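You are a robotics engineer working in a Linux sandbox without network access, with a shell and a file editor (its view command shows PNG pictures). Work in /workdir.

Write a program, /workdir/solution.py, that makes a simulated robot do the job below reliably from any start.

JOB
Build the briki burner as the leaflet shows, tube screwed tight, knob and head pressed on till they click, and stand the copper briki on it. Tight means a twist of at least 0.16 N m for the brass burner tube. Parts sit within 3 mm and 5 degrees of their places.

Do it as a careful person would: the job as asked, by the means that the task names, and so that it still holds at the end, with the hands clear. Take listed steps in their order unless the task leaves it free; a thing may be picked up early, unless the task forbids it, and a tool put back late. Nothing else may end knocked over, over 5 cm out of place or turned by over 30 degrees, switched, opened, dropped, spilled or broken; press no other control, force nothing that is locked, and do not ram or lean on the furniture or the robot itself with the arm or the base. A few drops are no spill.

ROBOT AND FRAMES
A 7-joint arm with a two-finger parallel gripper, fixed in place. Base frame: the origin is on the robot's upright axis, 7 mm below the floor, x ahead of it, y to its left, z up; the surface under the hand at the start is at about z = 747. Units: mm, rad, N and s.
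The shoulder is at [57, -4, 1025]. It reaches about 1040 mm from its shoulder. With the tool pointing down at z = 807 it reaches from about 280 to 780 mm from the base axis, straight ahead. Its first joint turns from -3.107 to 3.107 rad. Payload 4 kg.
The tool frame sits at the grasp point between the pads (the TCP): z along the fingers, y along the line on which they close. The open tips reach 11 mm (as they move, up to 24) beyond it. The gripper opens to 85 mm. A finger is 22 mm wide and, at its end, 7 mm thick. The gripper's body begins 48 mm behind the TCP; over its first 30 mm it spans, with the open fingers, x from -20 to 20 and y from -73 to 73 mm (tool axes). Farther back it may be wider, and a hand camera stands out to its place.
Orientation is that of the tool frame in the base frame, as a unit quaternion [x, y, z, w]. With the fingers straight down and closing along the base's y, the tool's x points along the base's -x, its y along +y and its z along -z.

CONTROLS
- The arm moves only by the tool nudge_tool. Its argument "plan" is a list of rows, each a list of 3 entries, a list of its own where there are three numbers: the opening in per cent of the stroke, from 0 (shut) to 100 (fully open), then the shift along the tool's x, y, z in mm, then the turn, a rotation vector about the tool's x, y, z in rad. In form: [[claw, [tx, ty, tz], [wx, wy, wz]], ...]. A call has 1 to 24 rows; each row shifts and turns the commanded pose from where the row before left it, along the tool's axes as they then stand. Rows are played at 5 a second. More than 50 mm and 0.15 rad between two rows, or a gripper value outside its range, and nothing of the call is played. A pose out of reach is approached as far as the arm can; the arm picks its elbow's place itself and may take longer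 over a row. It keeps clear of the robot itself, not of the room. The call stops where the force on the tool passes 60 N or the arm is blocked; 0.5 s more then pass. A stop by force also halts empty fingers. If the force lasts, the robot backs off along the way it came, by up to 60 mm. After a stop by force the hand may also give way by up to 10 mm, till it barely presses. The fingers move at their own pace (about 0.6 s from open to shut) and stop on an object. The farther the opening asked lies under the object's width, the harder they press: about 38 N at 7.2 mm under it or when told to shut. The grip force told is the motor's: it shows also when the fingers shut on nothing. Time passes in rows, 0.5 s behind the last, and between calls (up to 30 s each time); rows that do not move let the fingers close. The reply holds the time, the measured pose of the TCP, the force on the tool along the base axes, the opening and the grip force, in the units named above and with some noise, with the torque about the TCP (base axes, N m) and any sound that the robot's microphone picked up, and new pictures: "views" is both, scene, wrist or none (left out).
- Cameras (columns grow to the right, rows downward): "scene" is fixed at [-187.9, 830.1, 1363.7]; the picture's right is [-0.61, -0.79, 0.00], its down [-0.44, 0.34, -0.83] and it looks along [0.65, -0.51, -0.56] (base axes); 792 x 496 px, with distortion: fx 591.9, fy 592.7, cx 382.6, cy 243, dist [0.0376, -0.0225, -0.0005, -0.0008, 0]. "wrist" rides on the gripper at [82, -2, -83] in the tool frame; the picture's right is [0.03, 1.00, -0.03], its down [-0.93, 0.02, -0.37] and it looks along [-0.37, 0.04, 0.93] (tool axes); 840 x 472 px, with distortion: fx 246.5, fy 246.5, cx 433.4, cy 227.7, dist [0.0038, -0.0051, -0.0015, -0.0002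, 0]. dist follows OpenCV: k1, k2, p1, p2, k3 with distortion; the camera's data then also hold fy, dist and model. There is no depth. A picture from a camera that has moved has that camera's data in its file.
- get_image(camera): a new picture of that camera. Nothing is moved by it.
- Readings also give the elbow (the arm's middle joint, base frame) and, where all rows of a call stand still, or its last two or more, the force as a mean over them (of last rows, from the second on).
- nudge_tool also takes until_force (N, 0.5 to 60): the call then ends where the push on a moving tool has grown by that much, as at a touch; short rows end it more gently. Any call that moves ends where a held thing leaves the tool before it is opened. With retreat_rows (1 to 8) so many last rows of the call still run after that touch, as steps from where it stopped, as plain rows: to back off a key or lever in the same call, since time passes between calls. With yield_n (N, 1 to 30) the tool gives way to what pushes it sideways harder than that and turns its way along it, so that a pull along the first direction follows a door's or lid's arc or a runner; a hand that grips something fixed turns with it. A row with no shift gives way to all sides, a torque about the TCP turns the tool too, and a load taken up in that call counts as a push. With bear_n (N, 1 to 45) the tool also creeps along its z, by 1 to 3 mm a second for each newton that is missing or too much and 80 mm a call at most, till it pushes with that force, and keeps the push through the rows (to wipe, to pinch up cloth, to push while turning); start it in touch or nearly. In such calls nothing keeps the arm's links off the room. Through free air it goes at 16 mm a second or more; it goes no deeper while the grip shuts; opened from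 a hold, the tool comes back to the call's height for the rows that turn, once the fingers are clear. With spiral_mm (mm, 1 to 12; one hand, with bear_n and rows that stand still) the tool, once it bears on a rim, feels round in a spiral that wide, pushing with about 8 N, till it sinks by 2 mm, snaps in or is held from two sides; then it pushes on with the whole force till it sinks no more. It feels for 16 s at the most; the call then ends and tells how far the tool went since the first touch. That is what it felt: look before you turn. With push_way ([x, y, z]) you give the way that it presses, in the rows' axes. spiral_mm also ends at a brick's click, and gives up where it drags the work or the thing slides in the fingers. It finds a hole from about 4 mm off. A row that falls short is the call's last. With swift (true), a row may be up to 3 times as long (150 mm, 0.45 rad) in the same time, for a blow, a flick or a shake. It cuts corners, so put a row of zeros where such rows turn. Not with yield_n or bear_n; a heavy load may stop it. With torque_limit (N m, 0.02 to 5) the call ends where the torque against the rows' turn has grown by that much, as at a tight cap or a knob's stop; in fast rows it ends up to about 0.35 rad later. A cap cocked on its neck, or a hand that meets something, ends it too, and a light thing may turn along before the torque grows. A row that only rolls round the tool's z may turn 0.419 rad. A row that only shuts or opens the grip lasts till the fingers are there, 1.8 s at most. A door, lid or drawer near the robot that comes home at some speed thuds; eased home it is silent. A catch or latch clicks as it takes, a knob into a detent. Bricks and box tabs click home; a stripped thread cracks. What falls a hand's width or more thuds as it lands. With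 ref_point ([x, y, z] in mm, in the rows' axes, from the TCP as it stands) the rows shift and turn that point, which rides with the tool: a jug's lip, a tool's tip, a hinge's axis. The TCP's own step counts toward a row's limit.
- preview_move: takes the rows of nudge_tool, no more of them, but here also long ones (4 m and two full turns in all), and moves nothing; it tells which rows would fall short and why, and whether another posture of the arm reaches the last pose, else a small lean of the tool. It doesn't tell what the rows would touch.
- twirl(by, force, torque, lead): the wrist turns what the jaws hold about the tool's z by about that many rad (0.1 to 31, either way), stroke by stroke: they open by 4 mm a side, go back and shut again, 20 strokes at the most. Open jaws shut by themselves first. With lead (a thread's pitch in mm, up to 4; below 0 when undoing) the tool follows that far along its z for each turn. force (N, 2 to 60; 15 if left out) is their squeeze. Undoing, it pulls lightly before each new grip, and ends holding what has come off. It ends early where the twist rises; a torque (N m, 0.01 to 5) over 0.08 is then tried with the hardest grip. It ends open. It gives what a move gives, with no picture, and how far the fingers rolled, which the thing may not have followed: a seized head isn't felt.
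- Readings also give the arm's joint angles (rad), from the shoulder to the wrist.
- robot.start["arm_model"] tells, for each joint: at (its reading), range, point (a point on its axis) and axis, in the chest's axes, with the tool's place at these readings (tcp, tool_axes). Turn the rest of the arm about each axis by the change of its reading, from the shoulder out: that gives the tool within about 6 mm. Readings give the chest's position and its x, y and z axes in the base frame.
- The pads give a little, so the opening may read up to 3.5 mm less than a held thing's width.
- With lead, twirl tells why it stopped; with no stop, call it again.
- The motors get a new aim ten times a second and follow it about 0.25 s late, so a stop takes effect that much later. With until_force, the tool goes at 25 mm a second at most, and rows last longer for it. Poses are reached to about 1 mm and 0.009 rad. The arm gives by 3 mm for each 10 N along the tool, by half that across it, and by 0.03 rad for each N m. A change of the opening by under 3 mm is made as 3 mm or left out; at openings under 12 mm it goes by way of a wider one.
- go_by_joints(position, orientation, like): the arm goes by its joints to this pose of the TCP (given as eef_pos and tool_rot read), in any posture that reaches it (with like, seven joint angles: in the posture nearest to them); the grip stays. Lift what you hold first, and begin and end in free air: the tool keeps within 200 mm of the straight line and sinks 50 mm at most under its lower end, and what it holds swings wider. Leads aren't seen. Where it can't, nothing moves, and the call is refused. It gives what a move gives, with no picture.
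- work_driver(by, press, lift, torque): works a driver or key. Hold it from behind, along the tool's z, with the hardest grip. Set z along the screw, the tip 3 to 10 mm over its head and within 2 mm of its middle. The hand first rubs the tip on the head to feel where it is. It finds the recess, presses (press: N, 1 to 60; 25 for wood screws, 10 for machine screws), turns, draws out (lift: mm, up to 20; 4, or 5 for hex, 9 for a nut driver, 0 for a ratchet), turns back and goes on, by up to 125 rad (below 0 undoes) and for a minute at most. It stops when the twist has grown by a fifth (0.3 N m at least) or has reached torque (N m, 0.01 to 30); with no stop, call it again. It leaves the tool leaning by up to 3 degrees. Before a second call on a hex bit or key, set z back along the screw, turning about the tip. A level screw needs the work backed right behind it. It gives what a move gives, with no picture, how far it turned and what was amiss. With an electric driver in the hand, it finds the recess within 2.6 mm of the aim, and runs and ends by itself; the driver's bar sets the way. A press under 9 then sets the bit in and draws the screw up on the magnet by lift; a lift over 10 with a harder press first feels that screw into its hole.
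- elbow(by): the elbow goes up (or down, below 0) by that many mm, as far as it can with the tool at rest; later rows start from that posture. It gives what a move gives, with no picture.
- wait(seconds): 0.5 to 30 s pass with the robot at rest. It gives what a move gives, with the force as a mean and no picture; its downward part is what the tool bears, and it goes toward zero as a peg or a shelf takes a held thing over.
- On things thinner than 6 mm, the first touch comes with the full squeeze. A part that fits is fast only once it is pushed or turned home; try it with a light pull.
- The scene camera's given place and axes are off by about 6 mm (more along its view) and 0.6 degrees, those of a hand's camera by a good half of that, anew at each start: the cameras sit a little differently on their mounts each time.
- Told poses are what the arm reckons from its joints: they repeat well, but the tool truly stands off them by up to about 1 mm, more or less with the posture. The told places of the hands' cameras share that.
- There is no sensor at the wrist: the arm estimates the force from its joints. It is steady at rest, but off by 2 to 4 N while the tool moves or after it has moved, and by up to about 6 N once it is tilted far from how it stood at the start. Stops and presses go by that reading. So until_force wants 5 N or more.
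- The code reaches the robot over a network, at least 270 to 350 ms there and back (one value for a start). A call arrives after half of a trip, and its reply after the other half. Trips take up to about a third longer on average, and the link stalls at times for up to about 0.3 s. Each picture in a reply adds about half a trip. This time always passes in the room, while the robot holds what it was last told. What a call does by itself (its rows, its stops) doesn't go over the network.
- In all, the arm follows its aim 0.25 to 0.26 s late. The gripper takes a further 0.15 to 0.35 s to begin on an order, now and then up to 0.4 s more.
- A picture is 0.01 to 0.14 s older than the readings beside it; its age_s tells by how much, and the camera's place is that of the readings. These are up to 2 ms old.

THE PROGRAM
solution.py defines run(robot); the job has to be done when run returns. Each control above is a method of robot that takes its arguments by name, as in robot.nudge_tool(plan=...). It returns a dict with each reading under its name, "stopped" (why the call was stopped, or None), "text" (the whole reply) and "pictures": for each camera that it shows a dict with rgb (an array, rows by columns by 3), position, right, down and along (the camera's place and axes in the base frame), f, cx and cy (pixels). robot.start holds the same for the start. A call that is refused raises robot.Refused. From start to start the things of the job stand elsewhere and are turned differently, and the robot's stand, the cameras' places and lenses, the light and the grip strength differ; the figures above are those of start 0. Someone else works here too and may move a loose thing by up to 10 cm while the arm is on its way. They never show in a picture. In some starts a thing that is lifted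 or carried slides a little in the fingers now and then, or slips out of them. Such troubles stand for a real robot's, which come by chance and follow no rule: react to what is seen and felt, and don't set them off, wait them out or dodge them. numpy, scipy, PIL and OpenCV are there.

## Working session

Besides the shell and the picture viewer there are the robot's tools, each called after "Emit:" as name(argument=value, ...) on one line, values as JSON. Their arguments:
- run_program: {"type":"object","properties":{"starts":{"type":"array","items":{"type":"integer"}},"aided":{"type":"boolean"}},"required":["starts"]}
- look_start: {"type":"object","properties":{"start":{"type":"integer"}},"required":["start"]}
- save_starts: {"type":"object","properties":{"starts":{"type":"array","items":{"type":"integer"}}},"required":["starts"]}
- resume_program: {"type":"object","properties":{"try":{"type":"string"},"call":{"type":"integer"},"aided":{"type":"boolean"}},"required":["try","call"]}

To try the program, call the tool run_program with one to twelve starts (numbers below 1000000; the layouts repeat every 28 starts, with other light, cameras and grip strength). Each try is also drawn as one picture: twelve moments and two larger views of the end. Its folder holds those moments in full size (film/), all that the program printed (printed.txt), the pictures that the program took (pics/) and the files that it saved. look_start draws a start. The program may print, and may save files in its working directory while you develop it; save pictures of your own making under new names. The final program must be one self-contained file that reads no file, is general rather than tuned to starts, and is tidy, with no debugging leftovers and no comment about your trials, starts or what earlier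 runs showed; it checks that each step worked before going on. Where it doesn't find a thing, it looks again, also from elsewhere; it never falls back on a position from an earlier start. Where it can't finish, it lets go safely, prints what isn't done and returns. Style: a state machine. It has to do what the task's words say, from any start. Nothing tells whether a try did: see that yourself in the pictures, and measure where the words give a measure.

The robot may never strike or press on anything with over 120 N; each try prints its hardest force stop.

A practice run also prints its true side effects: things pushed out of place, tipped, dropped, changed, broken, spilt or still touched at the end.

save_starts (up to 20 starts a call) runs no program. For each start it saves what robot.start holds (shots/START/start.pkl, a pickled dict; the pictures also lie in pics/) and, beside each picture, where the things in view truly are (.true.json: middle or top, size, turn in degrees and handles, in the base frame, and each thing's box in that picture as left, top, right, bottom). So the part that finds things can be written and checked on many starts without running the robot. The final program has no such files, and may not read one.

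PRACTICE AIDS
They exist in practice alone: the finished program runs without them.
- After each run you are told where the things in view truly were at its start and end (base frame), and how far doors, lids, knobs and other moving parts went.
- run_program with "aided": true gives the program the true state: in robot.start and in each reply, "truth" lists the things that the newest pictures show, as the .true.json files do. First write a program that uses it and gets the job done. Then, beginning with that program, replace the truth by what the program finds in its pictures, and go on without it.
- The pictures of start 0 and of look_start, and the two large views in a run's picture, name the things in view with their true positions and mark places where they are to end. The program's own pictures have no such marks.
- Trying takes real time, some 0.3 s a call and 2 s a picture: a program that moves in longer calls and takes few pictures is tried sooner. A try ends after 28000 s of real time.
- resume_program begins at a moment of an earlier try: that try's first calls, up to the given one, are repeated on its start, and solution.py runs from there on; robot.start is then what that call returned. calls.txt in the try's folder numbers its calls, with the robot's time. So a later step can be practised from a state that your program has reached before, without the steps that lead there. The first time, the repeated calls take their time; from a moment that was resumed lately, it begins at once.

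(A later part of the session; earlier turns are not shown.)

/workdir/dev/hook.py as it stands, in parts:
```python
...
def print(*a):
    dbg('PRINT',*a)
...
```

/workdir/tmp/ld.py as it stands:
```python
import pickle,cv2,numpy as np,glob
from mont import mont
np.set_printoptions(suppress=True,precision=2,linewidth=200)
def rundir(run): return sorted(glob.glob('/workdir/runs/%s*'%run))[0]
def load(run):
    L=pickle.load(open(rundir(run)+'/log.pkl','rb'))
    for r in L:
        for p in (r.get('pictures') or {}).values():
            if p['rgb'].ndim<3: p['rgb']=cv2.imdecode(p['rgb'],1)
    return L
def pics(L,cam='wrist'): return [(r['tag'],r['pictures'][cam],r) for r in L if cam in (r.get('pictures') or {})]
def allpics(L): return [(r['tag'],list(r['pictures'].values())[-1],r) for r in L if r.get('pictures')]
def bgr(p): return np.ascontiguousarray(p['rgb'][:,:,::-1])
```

View /workdir/runs/043_start128/film.png

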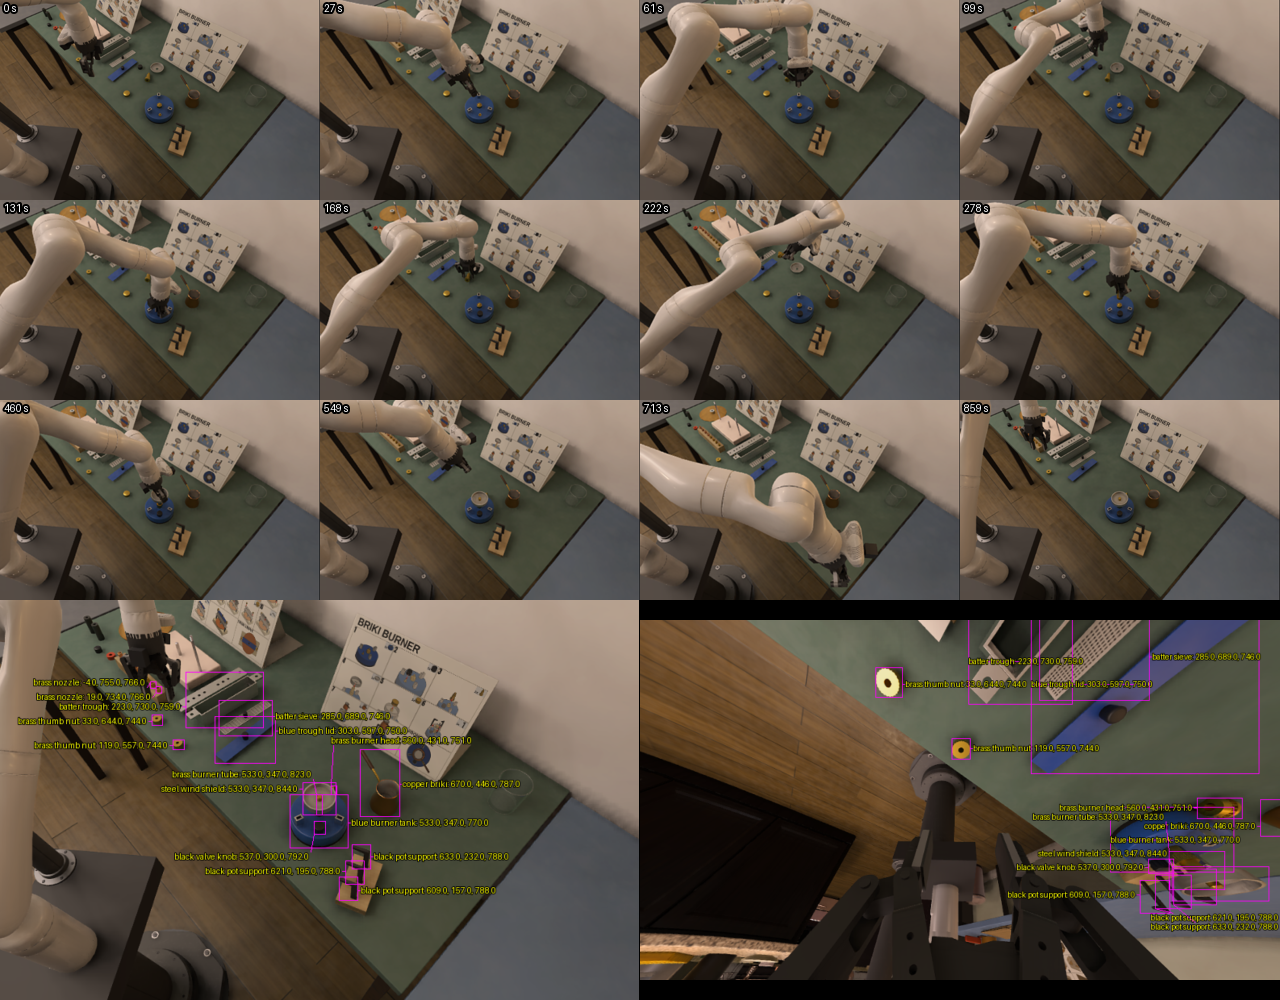

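```bash
cd /workdir; awk '/STATE carry briki/{f=1} f' runs/043_start103/out.txt | cut -c1-170; echo; grep -h "seated briki\|^check" runs/043_start64/out.txt | tail -4; echo;  awk '/STATE choose tube/{f=1} /STATE screw/{f=0} f' runs/043_start131/out.txt | cut -c1-220 | uniq -c | head -70; cat runs/0*/out.txt | grep -o "^\(spot\|sight\) head.*tilt [0-9]*" | grep -o "tilt [0-9]*" | sort | uniq -c
```

```text
STATE carry briki
  #218 go<move<travel  t669 [578.4, 546.8, 942.7] F [-0.9, -0.5, -0.9] w 56.4 q3 0.01
  #219 swing<travel<carry  t675 [418.5, 442.7, 976.1] F [-1.4, 0.3, -1.1] w 56.4 q3 0.00
   TRUE briki [ 0.31 -0.51  0.3 ] tilt 0 vs 0 w 56.4
tank [0. 0. 0. 0.] q 0.00 n 0 shown 0.00 ERR [-2.2  0.6  0. ] 0.6 tilt 0
drum [ 1.5 -0.6  0.   0. ] q 0.99 n 72 in 0.90
STATE lower briki
  #220 go<feel<lower {'until_force': 9} t677 [418.8, 443.3, 972.2] F [-1.6, -0.3, 0.4] w 56.4 q3 0.00
  #221 go<feel<lower {'until_force': 7.0} t678 [418.3, 442.9, 966.0] F [-1.3, 0.1, 0.6] w 56.4 q3 0.00
  #222 go<feel<lower {'until_force': 7.0} t681 [419.1, 443.1, 951.6] F [-1.9, -0.1, 1.9] w 56.4 q3 0.01
      | stopped in row 8: the force on the tool changed by as much as was asked; the commanded pose now lies on the row's line, as far along as the tool got
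height -0.3 entry 0.0
   TRUE briki [-0.41  0.03  0.45] tilt 0 vs 0 w 56.4
STATE release briki
  #223 grip<release  t682 [419.1, 443.1, 951.6] F [-1.9, -0.2, 1.9] w 64.4 q3 0.01
  #224 go<move<rise  t684 [418.4, 442.6, 1001.9] F [-0.8, -1.3, 0.9] w 64.4 q3 0.00
STATE check briki
seated briki [0.43 0.36 0.   0.01] q 0.76 in 0.98 shown 0.69 1 ERR [ 1.1 -0.3  1.1] -1.4 tilt 0
  #225 swing<travel<look_at  t689 [382.8, 397.1, 1070.2] F [0.0, -0.8, -0.2] w 64.4 q3 -0.04
seated briki [0.16 0.52 0.   0.01] q 0.82 in 0.99 shown 0.83 2 ERR [ 0.8 -0.1  1.1] -0.4 tilt 0
  #226 swing<travel<look_at  t694 [414.3, 440.1, 1097.4] F [-1.7, -0.2, 1.1] w 64.4 q3 -0.04
seated briki [0.08 0.57 0.   0.01] q 0.76 in 0.99 shown 0.88 3 ERR [ 0.7 -0.1  1.1] -0.3 tilt 0
check [0.08 0.57 0.  ] False
STATE go_on briki
PRINT briki: in its place
STATE finish briki
  #227 go<move<rise  t696 [414.1, 439.7, 1140.9] F [-1.3, 0.1, -0.7] w 64.4 q3 -0.04
PRINT The burner is built and the briki stands on it.

seated briki [-0.65 -0.34  0.    0.01] q 0.64 in 0.95 shown 1.00 1 ERR [-1.1  0.3  0.5] -0.6 tilt 0
seated briki [-0.48 -0.1   0.    0.01] q 0.70 in 0.97 shown 1.00 2 ERR [-0.9  0.5  0.5] -0.6 tilt 0
seated briki [-0.51 -0.12  0.    0.01] q 0.71 in 0.83 shown 1.00 3 ERR [-0.9  0.5  0.5] -0.6 tilt 0
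check [-0.51 -0.12  0.  ] False

      1 STATE choose tube
      1 grasp seats inf None
      1 grasp stands inf None
      1 grasp beds 2.32 1.96
      1 STATE approach tube
      1   #53 grip<approach  t159 [373.9, 440.9, 881.9] F [-2.7, -0.6, -0.6] w 38.1 q3 -0.07
      1   #54 swing<travel<approach  t162 [498.3, 618.0, 877.8] F [-1.3, -2.7, 2.2] w 38.1 q3 -0.04
      1 sight tube [-0.49 -1.23  0.   -0.01] q 0.79 in 0.98 shown 1.00 ERR [-0.5  0.4 -0.5] 0.2 tilt 98
      1   #55 go<move<approach  t164 [498.3, 616.5, 813.3] F [-1.0, -1.5, 0.2] w 38.1 q3 -0.03
      1 sight tube [-0.69 -0.18  0.   -0.  ] q 0.76 in 0.96 shown 1.00 ERR [-1.1  0.2 -0.5] -0.0 tilt 98
      1 STATE pick tube
      1   #56 go<move<pick  t166 [497.3, 616.5, 802.9] F [-2.0, -0.4, 0.1] w 38.1 q3 -0.03
      1   #57 go<feel<pick {'until_force': 10} t169 [497.7, 616.2, 768.2] F [-1.4, -2.3, 0.1] w 38.1 q3 -0.03
      1   #58 grip<pick  t171 [497.8, 616.2, 768.3] F [-1.3, -2.3, 0.2] w 20.3 q3 -0.03
      1   #59 go<move<rise  t173 [497.6, 616.4, 813.3] F [-3.9, -0.4, -1.0] w 20.3 q3 -0.03
      1 STATE carry tube
      1   #60 swing<travel<carry  t178 [269.9, 534.5, 874.9] F [-0.3, 0.4, 1.2] w 20.3 q3 -0.02
      1 STATE lower tube
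      1   #61 go<feel<lower {'until_force': 9} t183 [269.5, 535.0, 787.1] F [-2.9, -2.0, 0.9] w 20.3 q3 -0.06
      1   #62 go<feel<lower {'until_force': 7.0} t184 [269.8, 534.8, 780.9] F [-2.0, -0.6, 1.0] w 20.3 q3 -0.06
      1   #63 go<feel<lower {'until_force': 7.0} t187 [270.1, 534.8, 768.3] F [-1.5, -0.4, 1.4] w 20.3 q3 -0.07
      1       | stopped in row 8: the force on the tool changed by as much as was asked; the commanded pose now lies on the row's line, as far along as the tool got
      1 height -0.0 entry 0.0
      1    TRUE tube [ 1.02  0.4  -0.2 ] tilt 98 vs 98 w 20.3
      1 STATE release tube
      1   #64 grip<release  t188 [270.2, 535.0, 768.4] F [-1.4, -0.1, 1.2] w 26.2 q3 -0.07
      1   #65 go<move<release  t189 [273.2, 530.2, 789.8] F [-1.9, -1.4, 1.4] w 26.2 q3 -0.07
      1   #66 go<move<rise  t191 [273.0, 531.1, 839.8] F [-2.3, 2.0, 1.2] w 26.2 q3 -0.06
      1 STATE find tube
      1   #67 swing<travel<look_at  t196 [254.3, 480.3, 911.4] F [-1.8, 0.9, 0.4] w 26.2 q3 -0.00
      1 spot tube [([289.0, 517.0, 757.0], 98, 0.73)] ERR [-0.1  0.3 -0.5] 67.3 tilt 97
      1 STATE choose tube
      1 grasp seats inf None
      1 grasp stands 1.78 1.18
      1 STATE approach tube
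      1   #68 grip<approach  t199 [254.2, 480.3, 911.1] F [-1.7, 0.9, 0.4] w 38.5 q3 -0.00
      1   #69 swing<travel<approach  t204 [264.4, 549.3, 877.7] F [-0.5, -4.0, 0.5] w 38.5 q3 -0.02
      1 sight tube [ 0.21 -0.77  0.   -0.02] q 0.79 in 0.98 shown 1.00 ERR [ 0.4 -0.2 -0.5] 66.3 tilt 97
      1   #70 go<move<approach  t206 [265.0, 548.3, 813.2] F [-0.7, -2.4, -0.3] w 38.5 q3 -0.02
      1 sight tube [ 0.21 -0.23  0.    0.  ] q 0.81 in 0.98 shown 1.00 ERR [ 0.6 -0.5 -0.5] 66.5 tilt 97
      1 STATE pick tube
      1   #71 go<move<pick  t207 [265.1, 548.4, 803.3] F [-1.1, -1.9, -0.7] w 38.5 q3 -0.02
      1   #72 go<feel<pick {'until_force': 10} t210 [265.0, 548.3, 767.9] F [-0.8, -1.7, -2.5] w 38.5 q3 -0.02
      1   #73 grip<pick  t212 [265.1, 548.3, 768.2] F [-0.6, -1.5, -2.4] w 20.3 q3 -0.02
      1   #74 go<move<rise  t214 [265.0, 548.2, 814.0] F [-0.6, -3.0, -2.3] w 20.3 q3 -0.02
      1 STATE carry tube
      1   #75 go<move<travel  t217 [265.4, 548.1, 1052.4] F [-0.8, -0.7, -2.4] w 20.3 q3 -0.09
      1   #76 swing<travel<carry  t221 [26.7, 772.4, 1040.7] F [-3.5, -0.4, 1.4] w 20.3 q3 -0.05
      1   #77 swing<travel<carry  t225 [53.2, 826.1, 1110.7] F [-4.5, -0.2, 0.3] w 20.3 q3 0.00
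      1   REFUSED go_by_joints it found no way there; nothing moved
      1   #78 swing<travel<carry  t229 [176.8, 713.5, 1082.1] F [-3.4, -0.7, 1.8] w 20.3 q3 -0.01
      1   REFUSED go_by_joints it found no way there; nothing moved
      1   #79 swing<travel<carry  t230 [205.9, 664.9, 1070.6] F [-4.2, -1.2, 1.0] w 20.3 q3 -0.02
      3   REFUSED go_by_joints it found no way there; nothing moved
      1   #80 swing<travel<carry  t233 [214.8, 645.5, 1066.5] F [-3.4, -1.6, 0.9] w 20.3 q3 -0.02
      3   REFUSED go_by_joints it found no way there; nothing moved
      1   #81 go<move<travel  t235 [215.1, 645.5, 1073.6] F [-4.0, -0.9, 2.9] w 20.3 q3 -0.02
      3   REFUSED go_by_joints it found no way there; nothing moved
      1   #82 swing<travel<carry  t237 [229.2, 611.5, 1073.1] F [-3.3, -2.1, 1.5] w 20.3 q3 -0.02
      3   REFUSED go_by_joints it found no way there; nothing moved
      1   #83 swing<travel<carry  t240 [233.9, 598.5, 1072.4] F [-3.8, -2.9, 1.3] w 20.3 q3 -0.01
      3   REFUSED go_by_joints it found no way there; nothing moved
      1   #84 go<move<travel  t242 [234.3, 599.0, 1092.6] F [-3.2, -2.2, 1.9] w 20.3 q3 -0.08
      3   REFUSED go_by_joints it found no way there; nothing moved
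      1   #85 swing<travel<carry  t244 [241.2, 576.7, 1092.1] F [-4.0, -2.2, 0.6] w 20.3 q3 -0.08
      7   REFUSED go_by_joints it found no way there; nothing moved
      1   #86 go<move<travel  t248 [241.2, 577.4, 1114.1] F [-4.0, -1.7, -0.4] w 20.3 q3 -0.09
      3   REFUSED go_by_joints it found no way there; nothing moved
      1   #87 swing<travel<carry  t250 [245.7, 561.2, 1113.4] F [-5.3, -1.3, 0.8] w 20.3 q3 -0.09
      3   REFUSED go_by_joints it found no way there; nothing moved
    209 tilt 0
     29 tilt 79
      5 tilt 83
```

```bash
cd /workdir/tmp; grep "^tank\|^drum\|STATE choose\|spiral" ../runs/043_start64/out.txt | tail -16 | cut -c1-140; for d in ../runs/03[48]* ../runs/043*; do awk '/STATE carry briki/{f=1} f' $d/out.txt | grep -m2 "^tank\|^drum" | sed 's/.*ERR//; s/tilt 0//' | tr '\n' ' '; echo; done | cut -c1-100; python3 - <<'E'
from dv import *
np.set_printoptions(suppress=True,precision=2,linewidth=200)
L=load('043_start131');n=0
for r in L[1:]:
    if r['name']!='get_image':
        n+=1
        if 75<=n<=125 and r['name']=='go_by_joints': print(n,np.array(r['joint angles']),np.array(r['args']['like']))
E
```

```text
STATE choose head
tank [ 0.05 -0.03  0.   -0.  ] q 1.00 n 55 shown 0.56 ERR [-1.   0.7  0. ] 0.2 tilt 0
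STATE choose support 1
tank [-0.04 -0.02  0.   -0.  ] q 1.00 n 37 shown 0.54 ERR [-1.1  0.6  0. ] 0.1 tilt 0
tank [-0.16  0.33  0.   -0.  ] q 1.00 n 27 shown 0.33 ERR [-1.2  1.   0. ] 0.1 tilt 0
STATE choose support 2
tank [-0.15 -0.93  0.   -0.  ] q 1.00 n 32 shown 0.48 ERR [-1.4  0.   0. ] -0.1 tilt 0
tank [-0.19  0.42  0.    0.  ] q 1.00 n 23 shown 0.28 ERR [-1.6  0.5  0. ] 0.1 tilt 0
  #223 bear<lower {'bear_n': 12, 'spiral_mm': 3} t655 [374.1, 541.3, 852.7] F [0.2, -5.8, 10.1] w 5.7 q3 -0.07
STATE choose support 3
tank [ 0.04 -0.52  0.    0.  ] q 1.00 n 26 shown 0.38 ERR [-0.5  0.9  0. ] 0.1 tilt 0
tank [ 0.18 -0.35  0.   -0.  ] q 1.00 n 20 shown 0.25 ERR [-0.4  0.6  0. ] 0.1 tilt 0
  #239 bear<lower {'bear_n': 12, 'spiral_mm': 3} t701 [426.4, 461.4, 853.1] F [-2.1, 0.5, 0.9] w 5.7 q3 0.04
STATE choose briki
tank [0. 0. 0. 0.] q 0.00 n 0 shown 0.00 ERR [-0.4  0.6  0. ] 0.1 tilt 0
drum [ 0.56 -1.08  0.    0.  ] q 0.91 n 34 in 0.93

 [-0.7 -0.1  0. ] -0.4  drum [-0.27  0.19  0.    0.  ] q 0.92 n 88 in 0.96 
 [0.1 0.8 0. ] -0.0  drum [-0.31  0.25  0.    0.  ] q 0.78 n 41 in 0.88 
 [-0.5 -0.6  0. ] -0.5  drum [ 0.31 -0.41  0.    0.  ] q 0.89 n 64 in 0.89 
 [-0.2  0.3  0. ] -0.2  drum [0.91 0.33 0.   0.  ] q 1.00 n 59 in 0.93 
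 [ 0.9 -0.8  0. ] -0.0  drum [ 1.13 -0.01  0.    0.  ] q 0.82 n 50 in 0.86 
 [-0.6 -1.3  0. ] -0.1  drum [-0.74 -0.07  0.    0.  ] q 0.85 n 60 in 0.89 
 [-0.  -0.2  0. ] -0.4  drum [ 0.81 -0.73  0.    0.  ] q 0.78 n 41 in 0.81 
 [1.4 0.5 0. ] -0.4  drum [-0.01 -0.07  0.    0.  ] q 0.93 n 114 in 0.93 
 [0.1 0.7 0. ] -0.4  drum [ 0.14 -0.64  0.    0.  ] q 0.86 n 84 in 0.92 
 [ 0.4 -0.3  0. ] 0.0  drum [ 0.06 -0.41  0.    0.  ] q 1.00 n 72 in 0.88 
 [-0.2  0.3  0. ] -0.7  drum [-1.07 -1.32  0.    0.  ] q 0.74 n 38 in 0.93 
 [-0.6 -0.2  0. ] -0.3   [-0.9 -0.4  0. ] -0.4  
 [-0.5  0.1  0. ] -0.4  drum [-0.42 -0.03  0.    0.  ] q 0.94 n 66 in 0.92 
 [-0.1 -0.6  0. ] -0.1  drum [-1.26 -0.09  0.    0.  ] q 1.00 n 25 in 0.67 
 [-0.9  0.2  0. ] -0.2  drum [0.4  0.27 0.   0.  ] q 0.85 n 68 in 0.90 
 [-0.3  1.2  0. ] -0.2  drum [-1.27  1.71  0.    0.  ] q 0.80 n 64 in 0.91 
 [ 0.6 -0.7  0. ] 0.3  drum [-0.34  1.85  0.    0.  ] q 0.93 n 54 in 0.86 
 [ 0.1 -0.8  0. ] -0.0  drum [ 0.7  -0.42  0.    0.  ] q 1.00 n 68 in 0.94 
 [0.1 0.7 0. ] 0.1  drum [ 0.06 -0.52  0.    0.  ] q 0.86 n 57 in 0.91 
 [0.1 0.5 0. ] 0.1  drum [-0.82  0.14  0.    0.  ] q 0.99 n 81 in 0.82 
 [-0.1 -1.2  0. ] 0.1  drum [1.17 0.01 0.   0.  ] q 0.90 n 41 in 0.94 
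 [-0.5 -0.2  0. ] -0.3  drum [-0.45  0.45  0.    0.  ] q 0.88 n 49 in 0.84 
 [-0.6 -0.5  0. ] -0.4  drum [ 0.1  -0.35  0.    0.  ] q 0.76 n 78 in 0.95 
 [-2.2  0.6  0. ] 0.6  drum [ 1.5 -0.6  0.   0. ] q 0.99 n 72 in 0.90 
 [-0.5 -0.9  0. ] 0.3  drum [ 1.68 -0.2   0.    0.  ] q 0.85 n 40 in 0.93 
 [ 0.4 -0.4  0. ] 0.1  drum [ 0.1 -0.5  0.   0. ] q 0.98 n 57 in 0.93 
 [-0.7  1.1  0. ] -0.2  drum [-0.14 -0.24  0.    0.  ] q 0.84 n 57 in 0.87 
 [-0.1  1.   0. ] -0.6  drum [ 0.24 -0.03  0.    0.  ] q 0.88 n 81 in 0.88 
 [-0.   1.1  0. ] 0.3  drum [ 0.26 -0.47  0.    0.  ] q 0.94 n 63 in 0.94 
 [-0.7 -0.5  0. ] -0.1  drum [ 0.07 -0.24  0.    0.  ] q 0.93 n 55 in 0.69 

 [-0.5  1.6  0. ] 0.4  drum [-0.45  0.05  0.    0.  ] q 0.85 n 60 in 0.92 
 [-0.8 -0.6  0. ] -0.1  drum [ 0.46 -0.03  0.    0.  ] q 0.96 n 56 in 0.82 
 [-1.   0.2  0. ] -0.9  drum [0.12 0.85 0.   0.  ] q 1.00 n 77 in 0.94 
 [-0.4  0.6  0. ] 0.1  drum [ 0.56 -1.08  0.    0.  ] q 0.91 n 34 in 0.93 
76 [ 1.46  0.79 -0.05  0.9  -0.38  0.93  0.93] [ 1.45  0.79 -0.06  0.89 -0.37  0.93  0.91]
77 [ 1.61  0.65  0.    1.36 -1.   -0.11  0.82] [ 1.6   0.65 -0.03  1.36 -1.06 -0.12  0.89]
78 [ 1.68  0.57 -0.01  1.61 -1.42 -0.69  0.86] [ 1.68  0.58  0.    1.62 -1.41 -0.7   0.85]
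79 [ 1.68  0.56 -0.02  1.67 -1.51 -0.85  0.87] [ 1.7   0.56 -0.    1.68 -1.52 -0.84  0.86]
80 [ 1.7   0.55 -0.02  1.7  -1.54 -0.9   0.86] [ 1.69  0.55 -0.02  1.7  -1.55 -0.9   0.87]
82 [ 1.71  0.52 -0.02  1.73 -1.62 -0.99  0.9 ] [ 1.71  0.52 -0.01  1.72 -1.62 -0.99  0.9 ]
83 [ 1.71  0.52 -0.01  1.74 -1.64 -1.02  0.9 ] [ 1.71  0.52 -0.01  1.74 -1.64 -1.02  0.9 ]
85 [ 1.67  0.48 -0.08  1.74 -1.68 -1.1   0.96] [ 1.68  0.48 -0.06  1.73 -1.7  -1.09  0.97]
87 [ 1.67  0.44 -0.09  1.71 -1.74 -1.15  1.04] [ 1.68  0.44 -0.06  1.71 -1.75 -1.14  1.05]
88 [ 1.67  0.44 -0.09  1.72 -1.75 -1.17  1.04] [ 1.68  0.44 -0.07  1.72 -1.75 -1.16  1.05]
90 [ 1.66  0.41 -0.09  1.69 -1.78 -1.19  1.11] [ 1.67  0.41 -0.08  1.69 -1.78 -1.19  1.11]
92 [ 1.62  0.39 -0.15  1.66 -1.79 -1.23  1.17] [ 1.64  0.39 -0.13  1.65 -1.8  -1.23  1.17]
94 [ 1.62  0.37 -0.16  1.62 -1.82 -1.26  1.23] [ 1.63  0.37 -0.14  1.61 -1.82 -1.25  1.23]
96 [ 1.61  0.35 -0.17  1.57 -1.84 -1.28  1.28] [ 1.63  0.35 -0.14  1.57 -1.85 -1.28  1.29]
98 [ 1.73  0.83 -0.01  1.92 -1.56 -1.15  0.43] [ 1.74  0.83  0.    1.91 -1.57 -1.14  0.44]
107 [ 1.47  0.79 -0.02  1.59 -0.76 -0.02  0.15] [ 1.47  0.79 -0.01  1.59 -0.8  -0.01  0.18]
108 [ 1.18  0.74 -0.01  1.26 -0.    1.14 -0.04] [ 1.19  0.74  0.    1.26  0.    1.15 -0.05]
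125 [ 0.87  0.43 -0.02  1.78  0.02  0.64 -0.01] [ 0.89  0.43  0.    1.78 -0.    0.63  0.  ]
```

```bash
cd /workdir; ls; wc -l src/*.py
```

```text
__pycache__
build.sh
dev
keep
pics
runs
shots
solution.py
src
start0
tmp
  115 src/a_head.py
  242 src/b_arm.py
  175 src/c_shapes.py
  255 src/d_fit.py
  265 src/e_find.py
  269 src/f_bench.py
   66 src/g_grasp.py
  201 src/h_hand.py
  451 src/i_job.py
 2039 total
```

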